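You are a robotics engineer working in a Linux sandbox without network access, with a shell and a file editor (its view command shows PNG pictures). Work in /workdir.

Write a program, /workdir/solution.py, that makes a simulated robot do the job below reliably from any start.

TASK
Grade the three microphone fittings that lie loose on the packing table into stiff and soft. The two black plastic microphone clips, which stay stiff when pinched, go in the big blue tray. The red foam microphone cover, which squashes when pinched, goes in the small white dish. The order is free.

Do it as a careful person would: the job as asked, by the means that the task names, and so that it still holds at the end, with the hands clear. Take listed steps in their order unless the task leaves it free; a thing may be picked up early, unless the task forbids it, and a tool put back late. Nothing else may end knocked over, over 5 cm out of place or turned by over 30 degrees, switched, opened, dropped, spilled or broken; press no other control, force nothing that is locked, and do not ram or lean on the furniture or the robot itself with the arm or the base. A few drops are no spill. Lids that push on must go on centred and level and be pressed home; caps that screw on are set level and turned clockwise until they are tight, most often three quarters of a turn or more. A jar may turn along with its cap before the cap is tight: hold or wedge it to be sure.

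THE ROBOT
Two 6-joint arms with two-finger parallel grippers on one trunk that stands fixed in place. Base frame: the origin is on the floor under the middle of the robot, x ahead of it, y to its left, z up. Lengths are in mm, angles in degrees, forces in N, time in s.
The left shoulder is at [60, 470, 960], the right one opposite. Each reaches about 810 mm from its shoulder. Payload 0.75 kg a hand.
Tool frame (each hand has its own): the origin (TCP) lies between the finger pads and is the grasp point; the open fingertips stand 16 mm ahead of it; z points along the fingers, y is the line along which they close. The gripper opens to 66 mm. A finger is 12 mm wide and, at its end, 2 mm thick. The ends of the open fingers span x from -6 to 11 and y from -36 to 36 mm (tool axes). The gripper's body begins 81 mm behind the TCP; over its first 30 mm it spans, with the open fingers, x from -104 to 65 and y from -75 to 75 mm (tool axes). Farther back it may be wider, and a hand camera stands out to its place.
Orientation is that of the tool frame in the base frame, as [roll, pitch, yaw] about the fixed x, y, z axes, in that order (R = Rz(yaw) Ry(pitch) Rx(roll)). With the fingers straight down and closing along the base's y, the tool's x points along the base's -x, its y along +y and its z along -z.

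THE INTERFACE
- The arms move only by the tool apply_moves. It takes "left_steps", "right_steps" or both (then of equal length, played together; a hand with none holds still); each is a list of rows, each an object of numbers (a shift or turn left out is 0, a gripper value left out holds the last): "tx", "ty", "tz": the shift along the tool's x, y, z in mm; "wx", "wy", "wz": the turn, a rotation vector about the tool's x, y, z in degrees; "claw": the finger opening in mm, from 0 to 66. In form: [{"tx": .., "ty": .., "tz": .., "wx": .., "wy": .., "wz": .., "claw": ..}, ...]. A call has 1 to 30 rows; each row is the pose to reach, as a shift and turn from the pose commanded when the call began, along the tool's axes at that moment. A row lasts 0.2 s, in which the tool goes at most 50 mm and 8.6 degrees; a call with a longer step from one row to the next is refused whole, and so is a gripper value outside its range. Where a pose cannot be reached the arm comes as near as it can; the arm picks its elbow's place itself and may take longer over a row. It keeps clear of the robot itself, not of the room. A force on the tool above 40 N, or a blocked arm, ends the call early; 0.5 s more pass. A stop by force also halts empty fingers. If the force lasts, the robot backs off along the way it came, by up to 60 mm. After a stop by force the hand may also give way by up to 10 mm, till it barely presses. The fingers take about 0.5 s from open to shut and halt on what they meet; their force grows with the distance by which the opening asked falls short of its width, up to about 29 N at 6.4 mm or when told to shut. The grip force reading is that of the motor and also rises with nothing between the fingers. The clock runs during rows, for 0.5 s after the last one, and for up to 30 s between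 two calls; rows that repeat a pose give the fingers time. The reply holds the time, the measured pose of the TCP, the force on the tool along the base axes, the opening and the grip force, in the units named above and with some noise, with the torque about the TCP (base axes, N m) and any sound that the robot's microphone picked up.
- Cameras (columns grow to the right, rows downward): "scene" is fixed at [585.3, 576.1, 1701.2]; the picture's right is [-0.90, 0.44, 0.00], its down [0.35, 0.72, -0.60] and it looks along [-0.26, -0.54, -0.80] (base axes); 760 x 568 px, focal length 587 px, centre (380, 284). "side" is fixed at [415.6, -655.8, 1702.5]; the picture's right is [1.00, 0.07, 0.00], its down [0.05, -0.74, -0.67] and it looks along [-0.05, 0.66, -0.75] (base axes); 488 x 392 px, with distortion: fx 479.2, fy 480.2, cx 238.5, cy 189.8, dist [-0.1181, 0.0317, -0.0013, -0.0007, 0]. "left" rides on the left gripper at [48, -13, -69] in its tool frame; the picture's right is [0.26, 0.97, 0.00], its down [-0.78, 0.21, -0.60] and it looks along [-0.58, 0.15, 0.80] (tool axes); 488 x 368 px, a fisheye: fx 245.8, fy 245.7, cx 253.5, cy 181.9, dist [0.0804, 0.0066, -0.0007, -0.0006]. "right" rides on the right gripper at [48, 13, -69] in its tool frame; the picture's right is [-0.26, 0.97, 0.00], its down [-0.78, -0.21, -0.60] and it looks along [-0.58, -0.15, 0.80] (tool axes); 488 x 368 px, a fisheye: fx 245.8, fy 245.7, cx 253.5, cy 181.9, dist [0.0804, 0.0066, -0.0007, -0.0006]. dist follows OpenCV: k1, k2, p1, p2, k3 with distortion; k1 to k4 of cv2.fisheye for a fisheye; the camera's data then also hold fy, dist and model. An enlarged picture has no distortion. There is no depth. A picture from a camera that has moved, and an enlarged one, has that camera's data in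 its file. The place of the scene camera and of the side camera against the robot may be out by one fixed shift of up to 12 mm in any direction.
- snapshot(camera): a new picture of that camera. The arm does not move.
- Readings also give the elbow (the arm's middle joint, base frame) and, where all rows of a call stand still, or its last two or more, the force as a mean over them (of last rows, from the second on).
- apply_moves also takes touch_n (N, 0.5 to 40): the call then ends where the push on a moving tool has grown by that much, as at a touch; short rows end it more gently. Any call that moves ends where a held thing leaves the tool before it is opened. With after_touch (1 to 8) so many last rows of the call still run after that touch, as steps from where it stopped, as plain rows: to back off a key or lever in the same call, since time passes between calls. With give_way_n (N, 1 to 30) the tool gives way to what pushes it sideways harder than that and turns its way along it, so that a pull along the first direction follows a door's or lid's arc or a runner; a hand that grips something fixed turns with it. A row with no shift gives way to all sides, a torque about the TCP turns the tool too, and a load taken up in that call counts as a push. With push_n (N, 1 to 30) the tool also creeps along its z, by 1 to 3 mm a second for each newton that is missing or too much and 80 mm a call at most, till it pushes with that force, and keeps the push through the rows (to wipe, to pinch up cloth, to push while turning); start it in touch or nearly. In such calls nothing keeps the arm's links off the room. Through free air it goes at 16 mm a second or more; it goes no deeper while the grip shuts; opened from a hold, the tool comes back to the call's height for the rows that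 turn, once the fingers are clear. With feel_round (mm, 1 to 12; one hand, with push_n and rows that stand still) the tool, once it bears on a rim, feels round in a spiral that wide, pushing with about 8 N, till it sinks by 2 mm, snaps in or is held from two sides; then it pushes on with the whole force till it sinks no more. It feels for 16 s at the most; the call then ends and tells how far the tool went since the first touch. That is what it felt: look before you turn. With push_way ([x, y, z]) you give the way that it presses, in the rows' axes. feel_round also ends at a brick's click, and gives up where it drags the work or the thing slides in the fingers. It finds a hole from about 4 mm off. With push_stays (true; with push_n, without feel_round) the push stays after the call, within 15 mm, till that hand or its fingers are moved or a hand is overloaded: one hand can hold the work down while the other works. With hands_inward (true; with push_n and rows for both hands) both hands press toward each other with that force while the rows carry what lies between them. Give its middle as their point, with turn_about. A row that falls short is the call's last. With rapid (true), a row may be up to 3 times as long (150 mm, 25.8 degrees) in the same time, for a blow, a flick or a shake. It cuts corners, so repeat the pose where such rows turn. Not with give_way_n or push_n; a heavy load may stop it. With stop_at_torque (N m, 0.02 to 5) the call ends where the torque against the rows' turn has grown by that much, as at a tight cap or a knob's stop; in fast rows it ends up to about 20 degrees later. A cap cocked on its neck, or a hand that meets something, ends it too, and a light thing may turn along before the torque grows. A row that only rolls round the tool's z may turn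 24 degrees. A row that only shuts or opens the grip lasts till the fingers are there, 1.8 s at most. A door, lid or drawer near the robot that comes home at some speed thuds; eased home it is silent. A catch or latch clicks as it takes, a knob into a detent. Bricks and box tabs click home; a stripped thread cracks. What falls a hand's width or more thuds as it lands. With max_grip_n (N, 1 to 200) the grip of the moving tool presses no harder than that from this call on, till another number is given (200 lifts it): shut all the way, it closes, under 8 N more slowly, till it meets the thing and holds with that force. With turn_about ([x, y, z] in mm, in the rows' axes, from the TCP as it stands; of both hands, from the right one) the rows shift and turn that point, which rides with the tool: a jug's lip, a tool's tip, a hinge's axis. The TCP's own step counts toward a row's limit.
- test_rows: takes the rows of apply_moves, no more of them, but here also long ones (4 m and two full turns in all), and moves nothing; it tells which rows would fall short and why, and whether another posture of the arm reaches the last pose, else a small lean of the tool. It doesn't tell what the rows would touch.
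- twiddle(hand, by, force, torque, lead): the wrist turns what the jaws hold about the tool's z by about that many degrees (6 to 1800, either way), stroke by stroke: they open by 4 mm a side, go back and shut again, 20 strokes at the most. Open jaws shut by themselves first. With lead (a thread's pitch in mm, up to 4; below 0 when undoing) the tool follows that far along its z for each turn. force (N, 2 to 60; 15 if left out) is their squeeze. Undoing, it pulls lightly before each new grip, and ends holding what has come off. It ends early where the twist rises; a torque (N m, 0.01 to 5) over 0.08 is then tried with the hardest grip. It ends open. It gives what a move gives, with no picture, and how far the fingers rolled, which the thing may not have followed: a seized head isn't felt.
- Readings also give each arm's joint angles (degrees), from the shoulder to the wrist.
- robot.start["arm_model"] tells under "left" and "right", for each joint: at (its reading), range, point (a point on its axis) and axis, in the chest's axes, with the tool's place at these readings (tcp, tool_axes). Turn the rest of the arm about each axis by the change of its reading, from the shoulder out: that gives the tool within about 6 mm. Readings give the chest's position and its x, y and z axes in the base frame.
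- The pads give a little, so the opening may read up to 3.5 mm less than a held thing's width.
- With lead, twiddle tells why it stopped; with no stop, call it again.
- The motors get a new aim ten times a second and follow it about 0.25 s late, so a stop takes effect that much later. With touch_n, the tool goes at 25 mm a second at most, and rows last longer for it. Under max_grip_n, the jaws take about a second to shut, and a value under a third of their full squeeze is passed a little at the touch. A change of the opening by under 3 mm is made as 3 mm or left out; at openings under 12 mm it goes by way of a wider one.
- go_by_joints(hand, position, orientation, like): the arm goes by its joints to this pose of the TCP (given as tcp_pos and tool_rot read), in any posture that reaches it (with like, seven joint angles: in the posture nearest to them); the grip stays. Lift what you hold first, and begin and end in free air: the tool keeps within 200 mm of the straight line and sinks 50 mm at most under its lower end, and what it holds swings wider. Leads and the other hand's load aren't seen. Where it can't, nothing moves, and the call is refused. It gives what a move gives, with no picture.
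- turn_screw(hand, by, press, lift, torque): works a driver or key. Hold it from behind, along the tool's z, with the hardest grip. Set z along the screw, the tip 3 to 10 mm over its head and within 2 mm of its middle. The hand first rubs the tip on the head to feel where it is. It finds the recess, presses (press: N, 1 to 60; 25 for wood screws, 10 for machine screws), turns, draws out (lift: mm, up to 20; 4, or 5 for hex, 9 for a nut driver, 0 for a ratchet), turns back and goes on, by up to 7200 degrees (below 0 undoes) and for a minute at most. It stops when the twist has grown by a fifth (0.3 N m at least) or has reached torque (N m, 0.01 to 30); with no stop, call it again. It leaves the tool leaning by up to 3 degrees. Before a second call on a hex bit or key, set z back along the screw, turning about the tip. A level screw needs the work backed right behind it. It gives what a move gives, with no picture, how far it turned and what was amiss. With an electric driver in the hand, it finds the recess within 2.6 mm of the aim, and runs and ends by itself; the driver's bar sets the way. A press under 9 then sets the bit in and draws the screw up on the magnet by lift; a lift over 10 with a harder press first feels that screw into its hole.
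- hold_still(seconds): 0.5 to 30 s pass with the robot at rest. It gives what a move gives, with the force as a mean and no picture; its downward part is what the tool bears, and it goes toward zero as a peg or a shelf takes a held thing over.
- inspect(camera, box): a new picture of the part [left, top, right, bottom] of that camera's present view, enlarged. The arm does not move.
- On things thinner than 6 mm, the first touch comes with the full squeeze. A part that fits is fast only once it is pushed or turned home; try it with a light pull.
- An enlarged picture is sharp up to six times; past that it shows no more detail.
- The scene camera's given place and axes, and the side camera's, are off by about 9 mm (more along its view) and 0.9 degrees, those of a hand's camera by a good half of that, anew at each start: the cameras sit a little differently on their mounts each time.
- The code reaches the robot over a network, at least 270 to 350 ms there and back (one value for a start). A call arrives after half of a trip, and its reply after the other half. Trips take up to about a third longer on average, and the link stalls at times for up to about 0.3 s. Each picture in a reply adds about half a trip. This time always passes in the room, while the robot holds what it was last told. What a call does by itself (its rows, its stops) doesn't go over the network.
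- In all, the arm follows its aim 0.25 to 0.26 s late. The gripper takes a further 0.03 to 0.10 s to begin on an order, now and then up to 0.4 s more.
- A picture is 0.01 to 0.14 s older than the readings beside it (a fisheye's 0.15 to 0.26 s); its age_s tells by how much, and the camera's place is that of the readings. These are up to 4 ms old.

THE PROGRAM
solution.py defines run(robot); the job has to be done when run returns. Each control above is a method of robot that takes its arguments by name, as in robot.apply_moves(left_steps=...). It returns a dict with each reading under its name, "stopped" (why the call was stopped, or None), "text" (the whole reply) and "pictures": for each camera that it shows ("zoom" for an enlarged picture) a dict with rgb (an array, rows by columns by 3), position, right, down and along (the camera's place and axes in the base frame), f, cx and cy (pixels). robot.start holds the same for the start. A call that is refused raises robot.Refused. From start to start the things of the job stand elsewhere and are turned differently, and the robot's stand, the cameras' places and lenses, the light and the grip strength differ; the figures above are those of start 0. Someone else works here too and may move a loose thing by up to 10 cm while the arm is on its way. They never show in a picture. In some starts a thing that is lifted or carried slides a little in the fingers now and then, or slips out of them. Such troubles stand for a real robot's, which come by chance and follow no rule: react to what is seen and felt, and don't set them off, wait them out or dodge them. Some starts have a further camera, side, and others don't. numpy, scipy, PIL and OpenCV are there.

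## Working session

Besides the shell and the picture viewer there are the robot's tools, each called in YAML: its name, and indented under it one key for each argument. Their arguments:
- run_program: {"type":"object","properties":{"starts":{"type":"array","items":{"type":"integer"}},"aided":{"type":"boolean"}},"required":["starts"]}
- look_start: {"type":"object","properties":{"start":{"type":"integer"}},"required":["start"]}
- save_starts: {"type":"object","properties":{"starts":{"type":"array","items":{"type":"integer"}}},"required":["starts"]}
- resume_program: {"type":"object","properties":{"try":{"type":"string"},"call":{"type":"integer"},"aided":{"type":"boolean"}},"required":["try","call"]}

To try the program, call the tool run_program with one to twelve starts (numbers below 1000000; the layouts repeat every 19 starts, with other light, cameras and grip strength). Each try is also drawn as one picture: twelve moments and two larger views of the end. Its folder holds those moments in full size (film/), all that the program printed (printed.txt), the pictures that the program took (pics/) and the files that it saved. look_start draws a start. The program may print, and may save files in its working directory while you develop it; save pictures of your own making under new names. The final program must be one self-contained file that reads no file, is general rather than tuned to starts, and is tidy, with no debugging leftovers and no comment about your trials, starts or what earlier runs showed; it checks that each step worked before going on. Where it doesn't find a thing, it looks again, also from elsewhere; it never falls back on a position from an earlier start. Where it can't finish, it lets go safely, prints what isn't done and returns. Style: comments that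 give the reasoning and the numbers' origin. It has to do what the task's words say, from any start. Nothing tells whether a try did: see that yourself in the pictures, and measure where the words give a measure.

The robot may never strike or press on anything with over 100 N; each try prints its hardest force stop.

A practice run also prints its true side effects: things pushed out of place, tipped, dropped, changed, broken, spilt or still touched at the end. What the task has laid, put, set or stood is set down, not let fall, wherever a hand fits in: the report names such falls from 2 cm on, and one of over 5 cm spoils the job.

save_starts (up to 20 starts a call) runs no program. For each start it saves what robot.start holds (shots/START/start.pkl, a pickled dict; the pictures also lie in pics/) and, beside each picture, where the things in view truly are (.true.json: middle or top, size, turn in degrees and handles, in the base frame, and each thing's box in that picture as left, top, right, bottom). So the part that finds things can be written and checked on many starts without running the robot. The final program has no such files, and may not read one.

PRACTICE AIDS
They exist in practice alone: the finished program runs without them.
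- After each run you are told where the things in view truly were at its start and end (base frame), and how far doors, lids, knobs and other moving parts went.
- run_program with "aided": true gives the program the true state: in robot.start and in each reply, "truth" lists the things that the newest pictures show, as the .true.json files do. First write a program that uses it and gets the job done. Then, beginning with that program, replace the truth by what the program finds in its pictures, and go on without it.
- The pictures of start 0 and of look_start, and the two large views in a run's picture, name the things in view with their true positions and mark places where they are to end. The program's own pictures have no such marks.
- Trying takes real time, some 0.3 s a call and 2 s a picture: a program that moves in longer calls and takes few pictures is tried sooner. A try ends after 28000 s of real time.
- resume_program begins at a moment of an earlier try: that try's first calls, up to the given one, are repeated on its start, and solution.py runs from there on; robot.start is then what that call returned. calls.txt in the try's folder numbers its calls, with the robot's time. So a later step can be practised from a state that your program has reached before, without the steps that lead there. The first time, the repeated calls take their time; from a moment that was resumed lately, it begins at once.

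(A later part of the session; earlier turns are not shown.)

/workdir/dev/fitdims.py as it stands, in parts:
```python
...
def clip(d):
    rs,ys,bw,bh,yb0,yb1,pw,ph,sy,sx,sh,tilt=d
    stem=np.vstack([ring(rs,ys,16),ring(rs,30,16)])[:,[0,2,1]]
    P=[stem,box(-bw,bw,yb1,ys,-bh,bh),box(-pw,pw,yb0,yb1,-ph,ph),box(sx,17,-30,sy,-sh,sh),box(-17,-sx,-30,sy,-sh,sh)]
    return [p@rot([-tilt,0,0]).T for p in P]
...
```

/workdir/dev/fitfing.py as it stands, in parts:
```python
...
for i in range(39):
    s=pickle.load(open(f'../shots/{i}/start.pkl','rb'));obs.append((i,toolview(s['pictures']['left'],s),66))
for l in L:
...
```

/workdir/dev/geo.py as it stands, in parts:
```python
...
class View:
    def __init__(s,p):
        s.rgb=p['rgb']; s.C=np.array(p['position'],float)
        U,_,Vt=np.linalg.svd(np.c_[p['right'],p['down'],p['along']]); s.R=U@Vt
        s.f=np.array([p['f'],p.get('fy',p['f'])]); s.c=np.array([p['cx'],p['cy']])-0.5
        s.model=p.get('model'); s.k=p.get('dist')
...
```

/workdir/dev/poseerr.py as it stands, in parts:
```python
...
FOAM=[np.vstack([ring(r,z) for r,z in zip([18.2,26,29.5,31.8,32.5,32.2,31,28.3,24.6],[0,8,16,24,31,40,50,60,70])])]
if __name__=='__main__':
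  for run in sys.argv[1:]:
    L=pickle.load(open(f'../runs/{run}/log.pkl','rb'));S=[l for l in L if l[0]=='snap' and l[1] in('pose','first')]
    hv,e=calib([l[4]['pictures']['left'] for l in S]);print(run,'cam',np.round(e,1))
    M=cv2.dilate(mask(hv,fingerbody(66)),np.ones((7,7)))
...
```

View /tmp/a.png

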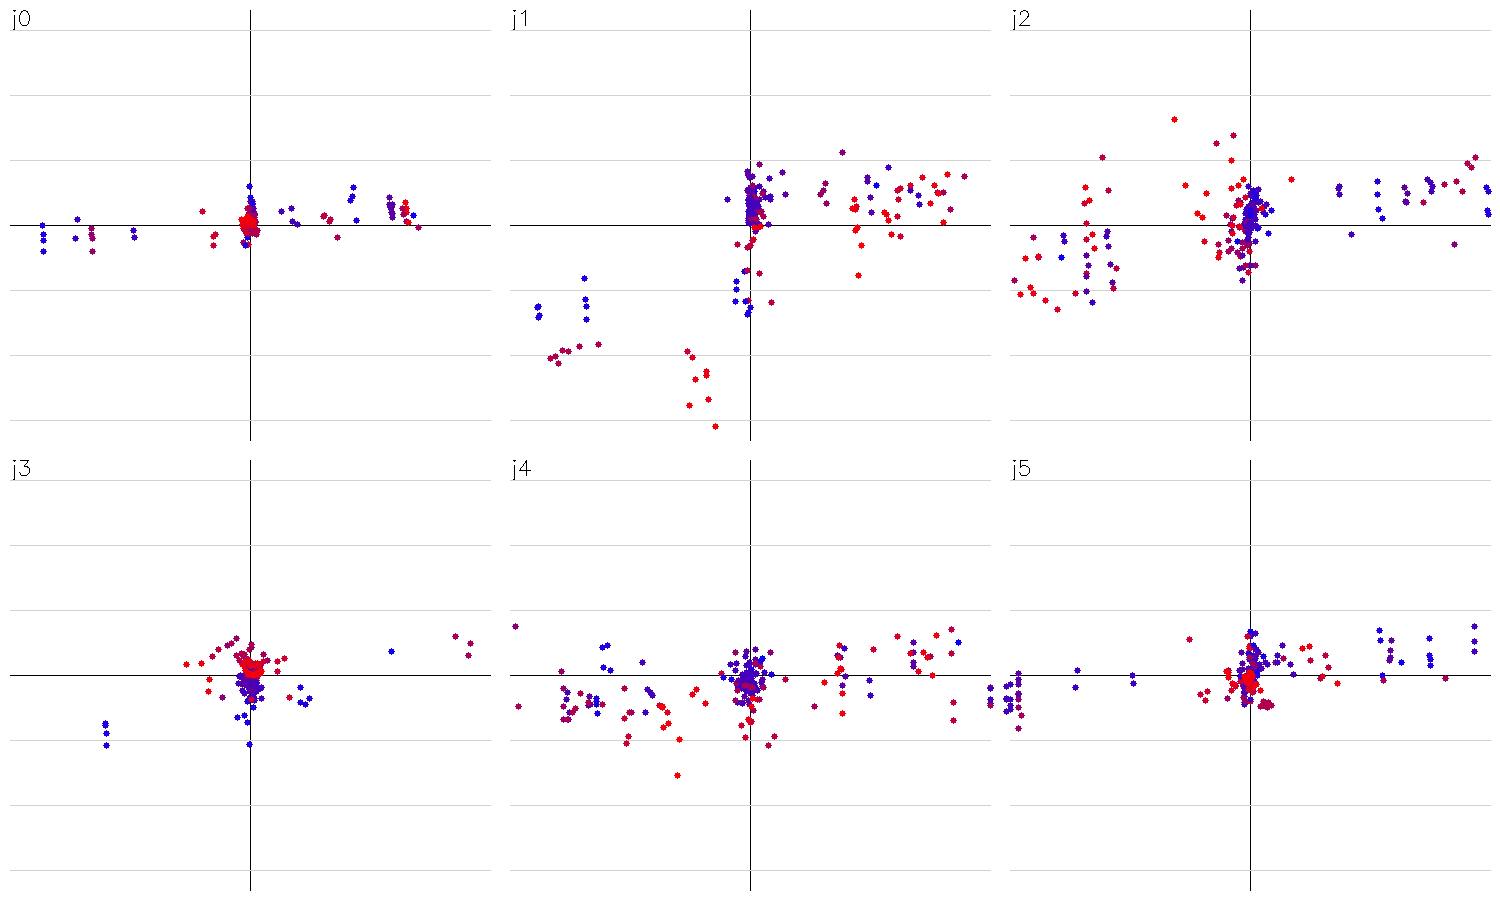

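```bash
cd /workdir/dev; cat > p1_shapes.py <<'E'
"""Grade three microphone fittings: the two stiff clips go in the blue tray, the soft foam cover in the white dish.

The fixed cameras tell roughly where things are. The left hand's camera, calibrated on its own fingers and on
the level tray, then measures each thing by laying its known outline on the picture. The left arm does all the
carrying, since the fittings lie on its side; it leans the tool where it would not reach otherwise.
Lengths are in mm, angles in degrees, forces in N. Poses are in the base frame unless a comment says otherwise.
"""
from collections import namedtuple
from itertools import product

import cv2
import numpy as np
from scipy.ndimage import map_coordinates, maximum_filter
from scipy.optimize import least_squares
from scipy.spatial.transform import Rotation

TABLE = 860.0                       # height of the table top; each look corrects the hand's height against it
FLOOR = 3.0                         # thickness of the tray's and the dish's floor
UP = np.array([0.0, 0.0, 1.0])
DOWNWARD = np.diag([-1.0, 1.0, -1.0])   # the tool with its fingers straight down, closing along y


# ---------------------------------------------------------------- geometry

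def turn(vector):
    return Rotation.from_rotvec(vector, degrees=True).as_matrix()


def turn_vector(matrix):
    return Rotation.from_matrix(matrix).as_rotvec(degrees=True)


def norm(v):
    return np.linalg.norm(v, axis=-1)


def unit(v):
    return v / (norm(v)[..., None] + 1e-9)


def box(x, y, z):
    return np.array(list(product(x, y, z)), float)


def barrel(profile, sides=20):
    """Corners of a round body about z, from (radius, z) pairs."""
    angles = np.arange(sides) * 2 * np.pi / sides
    return np.array([[r * np.cos(a), r * np.sin(a), z] for r, z in profile for a in angles])


def box_distance(points, half):
    """Signed distance from a centred box."""
    beyond = np.abs(points) - half
    return norm(np.maximum(beyond, 0)) + np.minimum(beyond.max(-1), 0)


# ---------------------------------------------------------------- the things

def redness(rgb):
    return (rgb[..., 0] - rgb[..., 1]) / (rgb[..., 0] + rgb[..., 1] + 20)


def blueness(rgb):
    return (rgb[..., 2] - rgb[..., 0]) / (rgb[..., 2] + rgb[..., 0] + 20)


def darkness(rgb):
    """The root makes the step from black plastic to a shadow count more than that from shadow to light."""
    return -np.sqrt(rgb.max(-1) / 255)


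# One way in which a thing can rest: its turn, the yaws that look different, where the pads go (own frame),
# the own axis along which they close (None: any level one) and the width there.
Rest = namedtuple("Rest", "turn yaws hold closing width")
# A kind of thing: convex parts about its middle, the colour measure that rises on it, and its ways to rest.
Kind = namedtuple("Kind", "name parts colour rests")

# All sizes are measured in enlarged pictures of the things.
# A clip is a U of three plates, a hinge block and a round stem; its y runs from the U to the stem.
CLIP = Kind("clip", [box((13.8, 17), (-30, -7), (-19, 19)), box((-17, -13.8), (-30, -7), (-19, 19)),
                     box((-13, 13), (-8.4, -4.5), (-20, 20)), box((-6, 6), (-4.5, 8.7), (-6.7, 6.7)),
                     barrel([(10.9, 8.7), (10.9, 30)], 12)[:, [0, 2, 1]]], darkness,
            [Rest(turn([-15.2, 0, 0]), range(0, 360, 10), (0, -15, 1), (1, 0, 0), 34),       # on the U's edge
             Rest(turn([-9.2, 0, 0]) @ turn([0, 90, 0]), range(0, 360, 10), (0, 16, 0), (0, 0, 1), 22),  # on a plate
             Rest(turn([90, 0, 0]), range(0, 180, 10), (0, 17, 0), None, 22),                # stem up
             Rest(turn([-90, 0, 0]), range(0, 180, 10), (0, -15, 0), (1, 0, 0), 34)])        # stem down
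# The cover is a barrel, 65 wide and 70 long, with its opening at +z.
FOAM = Kind("foam cover", [barrel([(18.2, -35), (26, -27), (29.5, -19), (31.8, -11), (32.5, -4), (32.2, 5),
                                   (31, 15), (28.3, 25), (24.6, 35)])], redness,
            [Rest(np.eye(3), [0], (0, 0, 21), None, 60),                                     # standing
             Rest(turn([0, 90, 0]), range(0, 360, 15), (-17, 0, 0), (0, 1, 0), 58)])         # lying
TRAY = Kind("blue tray", [box((-140, 140), (-110, 110), (-25, 25))], blueness,
            [Rest(np.eye(3), range(0, 180, 5), None, None, None)])
DISH = Kind("white dish", [box((-65, 65), (-50, 50), (-7, 7))], None,
            [Rest(np.eye(3), range(0, 180, 5), None, None, None)])
WALL = 3.0                          # thickness of the tray's and the dish's walls


class Thing:
    """A thing that rests at (x, y), turned by yaw, on a level support."""

    def __init__(self, kind, rest, x, y, yaw, support=TABLE, score=0.0):
        self.kind, self.rest, self.yaw, self.support, self.score = kind, rest, yaw, support, score
        self.corners = np.vstack(kind.parts)
        self.axes = turn(yaw * UP) @ rest.turn
        self.middle = np.array([x, y, support - (self.corners @ self.axes[2]).min()])

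    def moved(self, dx, dy, dyaw=0.0, support=None):
        return Thing(self.kind, self.rest, self.middle[0] + dx, self.middle[1] + dy, self.yaw + dyaw,
                     self.support if support is None else support, self.score)

    def to_base(self, points):
        return np.asarray(points, float) @ self.axes.T + self.middle

    def to_own(self, points):
        return (points - self.middle) @ self.axes

    def parts(self):
        return [self.to_base(part) for part in self.kind.parts]

    def top(self):
        return self.to_base(self.corners)[:, 2].max()

    def apart(self, other):
        return norm((self.middle - other.middle)[:2])

    def inside_by(self, points):
        """For a tray or dish: how far the points lie inside its walls, seen from above."""
        return -box_distance(self.to_own(points)[..., :2], self.corners.max(0)[:2] - WALL)

    def distance(self, points):
        """How far the points are from this thing; for a tray or dish, from its walls."""
        own, half = self.to_own(points), self.corners.max(0)
        if self.kind is CLIP:
            return box_distance(own, half)
        across = norm(own[..., :2]) if self.kind is FOAM else self.inside_by(points) + WALL / 2
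        radius = half[0] if self.kind is FOAM else WALL / 2
        return box_distance(np.stack([across, own[..., 2]], -1), np.array([radius, half[2]]))


# ---------------------------------------------------------------- the gripper (tool frame)

PAD = np.array([2.5, 0.0, 10.0])    # middle of the patch near the fingertips that does the holding
FULL_GAP = 66.0


def finger_pair(gap, sections):
    """Corners of both fingers, from cross-sections (z, x span, y span beyond half the gap)."""
    finger = np.vstack([box(x, np.add(y, gap / 2), [z]) for z, x, y in sections])
    return [finger, finger * [1, -1, 1]]


def finger_tips(gap):
    """The last 40 mm of the fingers are clean wedges, measured in the hand camera's pictures."""
    return finger_pair(gap, [(16.6, (-2.4, 7.4), (0.1, 1.6)), (-24, (-17, 15.8), (4.1, 19.1))])


def finger_parts(gap):
    """The whole fingers, measured in side views: wedge, shank, and the bulge on the hand camera's side."""
    return (finger_tips(gap)
            + finger_pair(gap, [(-24, (-17, 16), (4, 19)), (-38, (-23, 19), (5, 26)), (-55, (-29, 19), (5, 27)),
                                (-80, (-22, 20), (5, 27))])
            + finger_pair(gap, [(-33, (0, 16), (4, 25)), (-41, (0, 26), (4, 27)), (-50, (0, 29), (4, 27)),
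                                (-58, (0, 26), (4, 27)), (-80, (0, 21), (4, 27))]))


def gripper_points(gap):
    """Points on the gripper that can meet something: finger edges, rail, hand camera and the box opposite."""
    points = [np.linspace(part[:4], part[4:], 7).reshape(-1, 3) for part in finger_tips(gap)]
    points += [part[part[:, 2] > -60] for part in finger_parts(gap)[2:]]
    points += [box((-20, 20), np.linspace(-76, 76, 9), [-72]), box((42, 58), (-26, -13, 0), [-69]),
               box([66], (-26, -13, 0), [-80]), box((-105, -80), (-26, 0, 26), [-96])]
    return np.vstack(points)
E
cat > p2_vision.py <<'E'


# ---------------------------------------------------------------- cameras

class View:
    """A picture with the place and axes (right, down, along as columns) of its camera."""

    def __init__(self, picture):
        self.rgb = picture["rgb"].astype(np.float32)
        self.eye = np.array(picture["position"], float)
        self.axes = Rotation.from_matrix(np.c_[picture["right"], picture["down"], picture["along"]]).as_matrix()
        self.focal = np.array([picture["f"], picture.get("fy", picture["f"])])
        self.centre = np.array([picture["cx"], picture["cy"]]) - 0.5    # array indices count from a pixel's middle
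        self.fisheye = picture.get("model") == "fisheye"
        self.dist = picture.get("dist")
        self.clear = np.ones(self.rgb.shape[:2], np.float32)            # 1 where the picture shows the room

    def project(self, points):
        x, y, z = np.moveaxis((points - self.eye) @ self.axes, -1, 0)
        if self.fisheye:
            radius = np.hypot(x, y) + 1e-9
            angle = np.minimum(np.arctan2(radius, z), 1.7)              # the lens model folds back farther out
            scale = angle * np.polyval([*self.dist[::-1], 1], angle ** 2) / radius
            x, y = x * scale, y * scale
        else:
            x, y = x / np.maximum(z, 1), y / np.maximum(z, 1)
            if self.dist is not None:
                k1, k2, p1, p2, k3 = self.dist
                r2 = np.minimum(x * x + y * y, 1)
                gain = np.polyval([k3, k2, k1, 1], r2)
                x, y = (x * gain + 2 * p1 * x * y + p2 * (r2 + 2 * x * x),
                        y * gain + 2 * p2 * x * y + p1 * (r2 + 2 * y * y))
        return np.stack([x, y], -1) * self.focal + self.centre

    def shows(self, points):
        """The share of the points that lie in the clear part of the picture."""
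        return float(sample(self.clear, self.project(points)).mean())

    def hide(self, parts, margin):
        """Mark what these convex parts cover, and margin pixels round it, as not clear."""
        covered = np.zeros(self.clear.shape, np.uint8)
        for part in parts:
            cv2.fillPoly(covered, [np.round(self.project(outline([part], self.eye, 3)[0])).astype(np.int32)], 1)
        self.clear[cv2.dilate(covered, disc(margin)) > 0] = 0


class HandView(View):
    """A picture of the left hand's camera, placed by the tool's reading, the mount and the hand's error."""

    # Where the camera is said to sit in the tool frame; the given camera data are the tool's reading times this.
    SAID_EYE = np.array([47.5, -12.7, -68.4])
    SAID_AXES = Rotation.from_matrix([[0.2559, -0.7757, -0.5769], [0.9667, 0.2053, 0.1528],
                                      [0.0, -0.5968, 0.8024]]).as_matrix()
    LENS_CIRCLE = 285               # px; the picture's corners beyond it are black

    def __init__(self, picture):
        super().__init__(picture)
        self.read_axes = self.axes @ self.SAID_AXES.T
        self.read_tcp = self.eye - self.read_axes @ self.SAID_EYE
        rows, columns = np.indices(self.clear.shape)
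        self.clear[np.hypot(columns - self.centre[0], rows - self.centre[1]) > self.LENS_CIRCLE] = 0
        self.mount = np.zeros(6)

    def place(self, tcp, axes):
        self.eye = tcp + axes @ (self.SAID_EYE + self.mount[:3])
        self.axes = axes @ turn(self.mount[3:]) @ self.SAID_AXES

    def in_tool_frame(self):
        self.place(np.zeros(3), np.eye(3))

    def in_base_frame(self, error):
        """error: how far the true tool is above its reading, and the turn (base axes) from read to true."""
        self.place(self.read_tcp + error[0] * UP, turn(error[1:]) @ self.read_axes)


def disc(radius):
    return cv2.getStructuringElement(cv2.MORPH_ELLIPSE, (2 * int(radius) + 1,) * 2)


def sample(image, pixels, outside=0.0):
    return map_coordinates(image, [pixels[..., 1], pixels[..., 0]], order=1, cval=outside)


def ramp(value, low, high):
    return np.clip((value - low) / (high - low), 0, 1)


# ---------------------------------------------------------------- finding things

class Sheet:
    """A view laid out on a level plane, so that a thing has about its true size wherever it is."""

    LOW, HIGH = np.array([240.0, -420.0]), np.array([780.0, 600.0])     # the table as far as the left arm reaches

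    def __init__(self, view, height, step):
        self.view, self.height, self.step = view, height, step
        x, y = np.meshgrid(*[np.arange(a, b, step) for a, b in zip(self.LOW, self.HIGH)])
        pixels = view.project(np.stack([x, y, np.full_like(x, height)], -1)).astype(np.float32)
        self.rgb = cv2.remap(view.rgb, pixels, None, cv2.INTER_LINEAR, borderMode=cv2.BORDER_REPLICATE)
        self.clear = cv2.remap(view.clear, pixels, None, cv2.INTER_LINEAR)
        # The bare table fills most of the sheet and is its brightest large part.
        self.table = np.percentile(self.rgb.max(-1)[self.clear > 0.5], 75) if self.clear.max() > 0.5 else 255

    def to_base(self, cell):
        return self.LOW + self.step * np.asarray(cell, float)

    def to_cells(self, points):
        """Where the lines of sight through these points cross the sheet."""
        eye = self.view.eye
        crossing = eye + (points - eye) * (self.height - eye[2]) / (points[..., 2:] - eye[2])
        return (crossing[..., :2] - self.LOW) / self.step

    def evidence(self, kind):
        """+1 where the colour is that of the kind, -1 where it is not, 0 where nothing is seen.

        Foam reads 0.5 and more in redness, the tray 0.25 (in a glint) and more in blueness, the table under
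        0.15 in both. Clips are under a quarter as bright as the table, shadows mostly over 0.4 as bright.
        """
        red, blue = redness(self.rgb), blueness(self.rgb)
        if kind is CLIP:
            like = ramp(self.rgb.max(-1) / self.table, 0.46, 0.26) * ramp(np.maximum(red, blue), 0.36, 0.22)
        else:
            like = ramp(red, 0.22, 0.38) if kind is FOAM else ramp(blue, 0.1, 0.22)
        return ((2 * like - 1) * self.clear).astype(np.float32)

    def match(self, evidence, thing, reach, band):
        """Slide the thing's silhouette by up to reach; it scores 1 if it is all its colour and a band round it none."""
        outlines = [cv2.convexHull(self.to_cells(part).astype(np.float32))[:, 0] for part in thing.parts()]
        border, slide = int(band / self.step) + 1, int(reach / self.step)
        corner = np.floor(np.vstack(outlines).min(0)).astype(int) - border
        size = np.ceil(np.vstack(outlines).max(0)).astype(int) + border + 1 - corner
        inside = np.zeros(size[::-1], np.uint8)
        for polygon in outlines:
            cv2.fillConvexPoly(inside, np.round((polygon - corner) * 16).astype(np.int32), 255, cv2.LINE_AA, 4)
        inside = (inside > 200).astype(np.uint8)
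        around = cv2.dilate(inside, disc(border - 1)) - inside
        weights = (inside / inside.sum() - around / around.sum()).astype(np.float32) / 2
        shift = np.c_[np.eye(2), slide - corner]
        patch = cv2.warpAffine(evidence, shift, tuple(size + 2 * slide), flags=cv2.INTER_NEAREST)
        _, score, _, cell = cv2.minMaxLoc(cv2.matchTemplate(patch, weights, cv2.TM_CCORR))
        found = thing.moved(*(np.array(cell) - slide) * self.step)
        found.score = score
        return found


def find_fittings(view, kind):
    """Things of this kind in the view, the best first."""
    size = np.vstack(kind.parts).max(0).mean()      # about the radius of the blob it makes
    sheet = Sheet(view, TABLE + size, 1.25)
    evidence = sheet.evidence(kind)
    blobs = (cv2.GaussianBlur(evidence, (0, 0), 0.5 * size / sheet.step)
             - cv2.GaussianBlur(evidence, (0, 0), 1.3 * size / sheet.step))
    peaks = np.argwhere((blobs == maximum_filter(blobs, int(2 * size / sheet.step))) & (blobs > 0.25))
    found = []
    for row, column in sorted(peaks, key=lambda cell: -blobs[tuple(cell)])[:8]:
        x, y = sheet.to_base((column, row))
        tries = [sheet.match(evidence, Thing(kind, rest, x, y, yaw), 20, 5)
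                 for rest in kind.rests for yaw in rest.yaws]
        found.append(max(tries, key=lambda thing: thing.score + 0.02 * (thing.rest is kind.rests[0])))
    kept = []
    for thing in sorted(found, key=lambda thing: -thing.score):
        if thing.score > 0.5 and all(thing.apart(other) > 1.3 * size for other in kept):
            kept.append(thing)
    return kept


def find_tray(view, near=None):
    """The tray: the largest blue patch, or the best match within 13 cm and 20 degrees of where it was."""
    sheet = Sheet(view, TABLE + 25, 4.0)
    evidence = sheet.evidence(TRAY)
    if near is None:
        _, _, _, cell = cv2.minMaxLoc(cv2.GaussianBlur(evidence, (0, 0), 60 / sheet.step))
        guesses = [Thing(TRAY, TRAY.rests[0], *sheet.to_base(cell), yaw) for yaw in TRAY.rests[0].yaws]
    else:
        guesses = [near.moved(0, 0, yaw) for yaw in range(-20, 21, 4)]
    tray = max((sheet.match(evidence, guess, 130, 16) for guess in guesses), key=lambda thing: thing.score)
    return tray if tray.score > 0.3 else None


def find_dish(view):
    """The dish: a bright, plain floor inside a rim that shows as a bright line on all four sides.

    Its colour is no help, as the table can be just as white in strong light.
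    """
    sheet = Sheet(view, TABLE + 14, 1.5)
    light = cv2.GaussianBlur(sheet.rgb.min(-1), (0, 0), 0.6) / sheet.table
    pale = ramp(light, 0.35, 0.6) * sheet.clear
    long, short = (np.vstack(DISH.parts).max(0)[:2] - WALL / 2) / sheet.step
    span = int(np.hypot(*light.shape))
    best = None
    for yaw in DISH.rests[0].yaws:
        spin = cv2.getRotationMatrix2D((light.shape[1] / 2, light.shape[0] / 2), yaw, 1)
        spin[:, 2] += (span - np.array(light.shape[::-1])) / 2
        image, usable = (cv2.warpAffine(layer, spin, (span, span)) for layer in (light, pale.astype(np.float32)))
        sides, lines = [], 0
        for axis, offset, length in ((1, long, short), (0, short, long)):
            ridge = 2 * image - np.roll(image, 2, axis) - np.roll(image, -2, axis)
            line = ramp(ridge, 0.02, 0.2) * cv2.erode(usable, np.ones((3, 3)))
            along = cv2.blur(line, (2, int(1.8 * length)) if axis else (int(1.8 * length), 2))
            sides += [np.roll(along, int(round(way * offset)), axis) for way in (-1, 1)]
            lines = lines + line
        floor = cv2.blur(usable * (1 - np.minimum(3 * lines, 1)), (int(1.4 * long), int(1.3 * short)))
        _, score, _, cell = cv2.minMaxLoc(np.sqrt(np.sqrt(np.abs(np.prod(sides, axis=0)))) * floor)
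        if best is None or score > best.score:
            x, y = sheet.to_base(cv2.invertAffineTransform(spin) @ [cell[0] - 0.5, cell[1] - 0.5, 1])
            best = Thing(DISH, DISH.rests[0], x, y, yaw, score=score)
    return best if best.score > 0.2 else None


# ---------------------------------------------------------------- measuring things

def outline(parts, eye, spacing):
    """Points along the silhouette of some convex parts as seen from eye, and its direction at each."""
    ahead = np.vstack(parts).mean(0) - eye
    across = unit(np.cross(ahead, [0.3, 0.5, 0.8]))
    frame = np.c_[across, np.cross(unit(ahead), across), ahead / norm(ahead) ** 2]

    def flat(points):               # in mm at the parts' distance
        seen = (points - eye) @ frame
        return seen[:, :2] / seen[:, 2:]

    hulls = [part[cv2.convexHull(flat(part).astype(np.float32), returnPoints=False)[:, 0]] for part in parts]
    points, directions = [], []
    for hull in hulls:
        edges = np.roll(hull, -1, 0) - hull
        counts = np.maximum(1, np.round(norm(edges) / spacing)).astype(int)
        edge = np.repeat(np.arange(len(hull)), counts)
        on = hull[edge] + edges[edge] * np.concatenate([(np.arange(n) + 0.5) / n for n in counts])[:, None]
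        free = np.ones(len(on), bool)
        for other in hulls:
            if other is not hull:   # drop what lies within another part, or within 0.7 mm of it
                corners = flat(other)
                sides, reach = unit(np.roll(corners, -1, 0) - corners), flat(on)[:, None] - corners
                free &= (sides[:, 0] * reach[..., 1] - sides[:, 1] * reach[..., 0]).min(1) < -0.7
        points.append(on[free])
        directions.append(unit(edges[edge][free]))
    return np.vstack(points), np.vstack(directions)


def pixels_and_normals(view, points, directions):
    pixels = view.project(points)
    tangents = unit(view.project(points + 0.1 * directions) - pixels)
    return pixels, np.c_[tangents[:, 1], -tangents[:, 0]]       # the normals point outward


def find_edges(view, colour, points, directions, reach):
    """Search up to reach pixels across an outline for where the colour measure drops outward.

    Gives the pixels found, the normals, which points are in clear view, and which of those have an edge.
    """
    pixels, normals = pixels_and_normals(view, points, directions)
    offsets = np.arange(-reach - 1.5, reach + 1.6, 0.5)
    profile = sample(colour, pixels[:, None] + normals[:, None] * offsets[:, None], np.nan)
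    drops, offsets = np.nan_to_num(profile[:, :-6] - profile[:, 6:]), offsets[3:-3]     # over 3 px, the blur
    best = np.argmax(drops * (1 - 0.3 * (offsets / reach) ** 2), 1)
    drop = drops[np.arange(len(best)), best]
    weights = np.maximum(drops - 0.6 * drop[:, None], 0) * (np.abs(offsets - offsets[best][:, None]) <= 3)
    found = pixels + normals * ((weights * offsets).sum(1) / (weights.sum(1) + 1e-9))[:, None]
    visible = (sample(view.clear, pixels) > 0.9) & (sample(view.clear, found) > 0.9)
    return found, normals, visible, visible & (drop > 0.09)


def fit_outlines(view, bodies, arrange, spread, reaches):
    """Find the parameters, each within about its spread of 0, that lay some bodies' outlines on their edges.

    bodies: (parts, colour picture, spacing of outline points) of each. arrange(parameters) places the view and
    gives each body's (axes, middle). Returns the parameters and, for each body, the share of its outline that is
    in view and the share of that which ends within 1.5 px of an edge.
    """
    scaled = np.zeros(len(spread))
    for reach in reaches:
        matches = []
        for (parts, colour, spacing), (axes, middle) in zip(bodies, arrange(scaled * spread)):
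            points, directions = outline(parts, (view.eye - middle) @ axes, spacing)
            found, normals, visible, good = find_edges(view, colour, points @ axes.T + middle,
                                                       directions @ axes.T, reach)
            matches.append((points[good], found[good], normals[good], visible))

        def misses(scaled):
            return [((view.project(points @ axes.T + middle) - found) * normals).sum(1)
                    for (points, found, normals, _), (axes, middle) in zip(matches, arrange(scaled * spread))]

        def residuals(scaled):      # a Cauchy loss lets wrong edges (shadows, neighbours) fade out
            width, miss = max(1.0, reach / 4), np.concatenate(misses(scaled))
            return np.r_[0.5 * np.sign(miss) * np.sqrt(np.log1p((miss / width) ** 2)), scaled]

        scaled = least_squares(residuals, scaled, method="lm", max_nfev=12 * len(spread)).x
    shares = [(match[3].mean(), (np.abs(miss) < 1.5).sum() / max(match[3].sum(), 1))
              for match, miss in zip(matches, misses(scaled))]
    return scaled * spread, shares


def measure(view, things, error=None, doubt=None):
    """Refine where the things stand; for a hand view also the hand's error, each part within about its doubt.

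    Returns the things, with their score now the share of their visible outline that fits, and the error.
    """
    def arrange(values):
        if error is not None:
            view.in_base_frame(error + values[-4:])
        return [(turn(dyaw * UP) @ thing.axes, thing.middle + [dx, dy, 0])
                for thing, (dx, dy, dyaw) in zip(things, values[:3 * len(things)].reshape(-1, 3))]

    bodies = [(thing.kind.parts, thing.kind.colour(view.rgb), 4.0 if thing.kind is TRAY else 1.5) for thing in things]
    spread = np.r_[np.tile([15.0, 15.0, 15.0], len(things)), [] if error is None else doubt]
    values, shares = fit_outlines(view, bodies, arrange, spread, (9, 7, 5, 3, 3))
    refined = [thing.moved(*change) for thing, change in zip(things, values[:3 * len(things)].reshape(-1, 3))]
    for thing, (in_view, fitting) in zip(refined, shares):
        thing.in_view, thing.score = in_view, fitting
    return refined, None if error is None else error + values[-4:]


def calibrate_mount(pictures):
    """The hand camera's true shift and turn on its mount, from the open fingers' outline; None if they don't fit.

    The fingers stay put in the picture while the table moves, so the brightest of several pictures shows them clean.
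    The mount is off by up to about 10 mm and half a degree, enough to miss a fitting.
    """
    view = HandView({**pictures[0], "rgb": np.max([picture["rgb"] for picture in pictures], axis=0)})
    view.in_tool_frame()
    dark, tips = darkness(view.rgb), finger_tips(FULL_GAP)
    points, directions = outline(tips, view.eye, 1.5)
    points, directions = points[points[:, 2] > -18], directions[points[:, 2] > -18]
    _, normals = pixels_and_normals(view, points, directions)
    shifts = box(*[np.arange(-16, 17, 2)] * 3)
    pixels = view.project(points - shifts[:, None])
    contrast = (sample(dark, pixels - 3 * normals) - sample(dark, pixels + 3 * normals)).mean(1)
    rough = np.r_[shifts[contrast.argmax()], 0, 0, 0]

    def arrange(values):
        view.mount = rough + values
        view.in_tool_frame()
        return [(np.eye(3), np.zeros(3))]

    arrange(np.zeros(6))
    view.hide(finger_parts(FULL_GAP)[2:], 8)        # where the wedges join the shanks there is no edge
    values, [(_, fitting)] = fit_outlines(view, [(tips, dark, 0.7)], arrange, np.repeat([4.0, 0.4], 3), (6, 4, 3))
    return rough + values if fitting > 0.7 else None
E
cat > evalfix.py <<'E'
import pickle,json,glob,sys,time
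exec(open('p1_shapes.py').read()+open('p2_vision.py').read())
def truth(i):
    T={}
    for f in glob.glob(f'../shots/{i%19}/pics/*.true.json')+glob.glob(f'../shots/{i%19+19}/pics/*.true.json'):
        for t in json.load(open(f))['things']:
            if 'centre' in t: T[(t['name'],tuple(t['centre']))]=t
    T=list(T.values());g=lambda w:[t for t in T if w in t['name']]
    d=dict(clip=g('clip'),foam=g('foam'),tray=g('tray'),dish=g('dish'))
    if not d['tray']: c=d['dish'][0]['centre'];d['tray']=[dict(centre=[c[0]+50,c[1]-470,885],yaw=90)]
    return d
def rep(found,T,per):
    o=[]
    for f in found:
        if f is None: o.append('NONE');continue
        t=min(T,key=lambda t:norm(f.middle[:2]-t['centre'][:2]));d=norm(f.middle[:2]-t['centre'][:2])
        ri=[r is f.rest for r in f.kind.rests].index(True)
        o.append('%s%.2f/%d/%d%s'%('!' if d>40 else '',f.score,d,(f.yaw-t.get('yaw',0)+per/2)%per-per/2,'r%d'%ri if ri else ''))
    return ' '.join(o) or 'NONE'
if __name__=='__main__':
  for i in map(int,sys.argv[1:]):
    s=pickle.load(open(f'../shots/{i}/start.pkl','rb'));T=truth(i)
    for cam in('scene','side'):
        if cam not in s['pictures']: continue
        v=View(s['pictures'][cam]);t0=time.time()
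        tr=find_tray(v);s0=tr.score if tr else 0
        if tr: tr=measure(v,[tr])[0][0]
        t1=time.time();di=find_dish(v);t2=time.time();fo=find_fittings(v,FOAM);cl=find_fittings(v,CLIP)
        print(i,cam[:2],'T %.2f'%s0,rep([tr],T['tray'],180),'| D',rep([di],T['dish'],180),'| F',rep(fo,T['foam'],360),'| C',rep(cl,T['clip'],360),'| %.1f %.1f %.1f'%(t1-t0,t2-t1,time.time()-t2) if i==0 else '')
E
python3 evalfix.py $(seq 0 18)
```

```text
0 sc T 0.96 0.94/16/0 | D 0.67/12/0 | F 0.95/14/0 !0.66/589/0r1 | C 0.74/13/1 0.70/15/-3 | 0.1 0.4 0.8
0 si T 0.93 0.92/7/0 | D 0.53/12/0 | F 0.93/16/-90r1 !0.65/576/-180r1 | C 0.76/9/-3 0.75/6/1 | 0.1 0.4 0.9
1 sc T 0.90 0.89/14/0 | D 0.82/17/0 | F 0.92/15/0 | C 0.66/14/-3 0.63/15/0 
1 si T 0.97 0.96/4/0 | D 0.75/5/0 | F 0.92/5/0 !0.57/573/-90r1 | C 0.76/3/0 
2 sc T 0.98 0.89/7/0 | D 0.56/10/0 | F 0.91/9/0 | C 0.69/8/1 0.59/5/-3 
2 si T 0.91 0.66/21/1 | D 0.58/13/0 | F 0.89/17/0 !0.50/533/75r1 | C 0.71/22/7 0.66/20/1 
3 sc T 0.79 0.74/22/0 | D 0.92/15/0 | F 0.93/15/0 | C 0.81/16/-1 0.78/17/1 
3 si T 0.96 0.73/5/0 | D 0.27/0/0 | F 0.88/8/-75r1 !0.64/577/-165r1 | C 0.70/3/-1 0.58/4/11 
4 sc T 0.95 0.71/21/0 | D 0.86/16/0 | F 0.93/17/0 !0.64/551/-180r1 | C 0.70/20/-4 0.65/19/1 !0.51/311/-159 
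4 si T 0.94 0.78/6/0 | D 0.26/10/0 | F 0.88/12/-75r1 !0.64/575/0r1 | C 0.68/7/-4 0.53/10/11 
5 sc T 0.95 0.59/2/0 | D 0.80/2/0 | F 0.92/4/0 | C 0.70/4/0 0.67/5/-3 
5 si T 0.92 0.93/16/0 | D 0.53/13/0 | F 0.85/13/0 | C 0.69/32/-113r3 0.66/15/0 !0.52/378/-13r3 !0.52/178/150 
6 sc T 0.96 0.59/19/0 | D 0.68/21/0 | F 0.93/17/0 | C 0.74/19/-3 0.70/16/0 
6 si T 0.93 1.00/11/0 | D 0.88/7/0 | F 0.94/8/0 | C 0.80/7/-3 0.75/7/0 
7 sc T 0.90 0.44/24/0 | D 0.57/36/0 | F 0.91/33/0 | C 0.70/33/0 0.69/34/-2 !0.54/526/-100 
7 si T 0.95 0.84/34/0 | D 0.87/27/0 | F 0.90/30/0 !0.57/541/-180r1 | C !0.69/43/60 0.56/30/-2 
8 sc T 0.92 0.46/13/0 | D 0.72/7/0 | F 0.91/9/0 !0.68/543/0r1 | C 0.69/10/5 0.67/11/0 
8 si T 0.95 0.95/10/0 | D 0.46/7/0 | F 0.90/8/0 !0.59/584/-180r1 | C 0.75/9/0 0.71/8/-5 
9 sc T 0.92 0.59/21/0 | D 0.58/37/0 | F 0.90/32/0 | C 0.68/33/4 0.62/29/4 
9 si T 0.84 0.82/14/0 | D 0.87/9/0 | F 0.94/11/0 !0.56/542/-180r1 | C 0.69/13/4 !0.51/263/54 
10 sc T 0.86 0.89/22/0 | D 0.89/19/0 | F 0.93/20/0 !0.65/562/-165r1 | C 0.56/22/0 
10 si T 0.95 0.73/24/0 | D NONE | F 0.88/27/-90r1 | C 0.73/39/1 !0.65/40/0 
11 sc T 0.88 0.48/17/0 | D 0.62/20/0 | F 0.93/21/0 | C 0.70/19/3 0.70/24/-3 
11 si T 0.98 1.00/10/0 | D 0.95/10/0 | F 0.90/9/0 | C 0.61/17/-107 0.60/13/-3 !0.51/231/7 
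12 sc T 0.92 0.45/10/1 | D 0.70/2/0 | F 0.93/4/0 | C 0.72/7/-1 0.71/5/-5 
12 si T 0.95 0.93/14/0 | D 0.35/18/0 | F 0.86/16/0 !0.60/582/75r1 | C 0.68/14/-1 0.66/15/5 !0.51/241/109 
13 sc T 0.69 0.82/12/0 | D 0.78/21/0 | F 0.93/18/0 | C 0.72/16/-5 0.59/25/-89r2 
13 si T 0.92 0.62/5/-1 | D 0.85/4/0 | F 0.90/5/0 !0.63/557/-15r1 | C 0.70/3/-5 0.64/7/1 
14 sc T 0.95 0.91/19/0 | D 0.78/19/0 | F 0.96/19/0 | C 0.74/21/2 0.59/14/-1 !0.50/343/-171r2 
14 si T 0.95 0.56/11/0 | D 0.41/17/0 | F 0.77/18/0 !0.58/588/0r1 | C 0.64/19/2 0.52/26/-141 
15 sc T 0.95 0.61/12/1 | D 0.79/7/0 | F 0.91/10/0 !0.61/547/-180r1 | C 0.64/11/0 !0.52/237/60 
15 si T 0.98 0.94/18/0 | D 0.50/17/0 | F 0.86/19/0 !0.71/579/-180r1 | C 0.66/16/0 0.61/21/12r1 
16 sc T 0.87 0.40/38/2 | D 0.72/27/0 | F 0.94/28/-75r1 | C 0.78/37/-2 0.68/36/2 
16 si T 0.94 0.89/4/0 | D 0.23/3/0 | F 0.87/2/-75r1 !0.63/592/-180r1 | C 0.67/8/-2 0.61/7/2 
17 sc T 0.94 0.57/10/0 | D 0.74/3/0 | F 0.93/6/0 | C 0.72/9/-2 0.68/11/-5 
17 si T 0.91 0.47/3/0 | D 0.30/14/0 | F 0.86/13/0 | C 0.61/12/-5 
18 sc T 0.85 0.48/25/0 | D 0.38/6/0 | F 0.86/12/0 | C 0.66/20/-6 0.59/16/-5 
18 si T 0.96 0.94/9/0 | D 0.42/10/0 | F 0.83/11/0 !0.62/585/0r1 | C 0.68/13/5 0.67/12/-6 
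```

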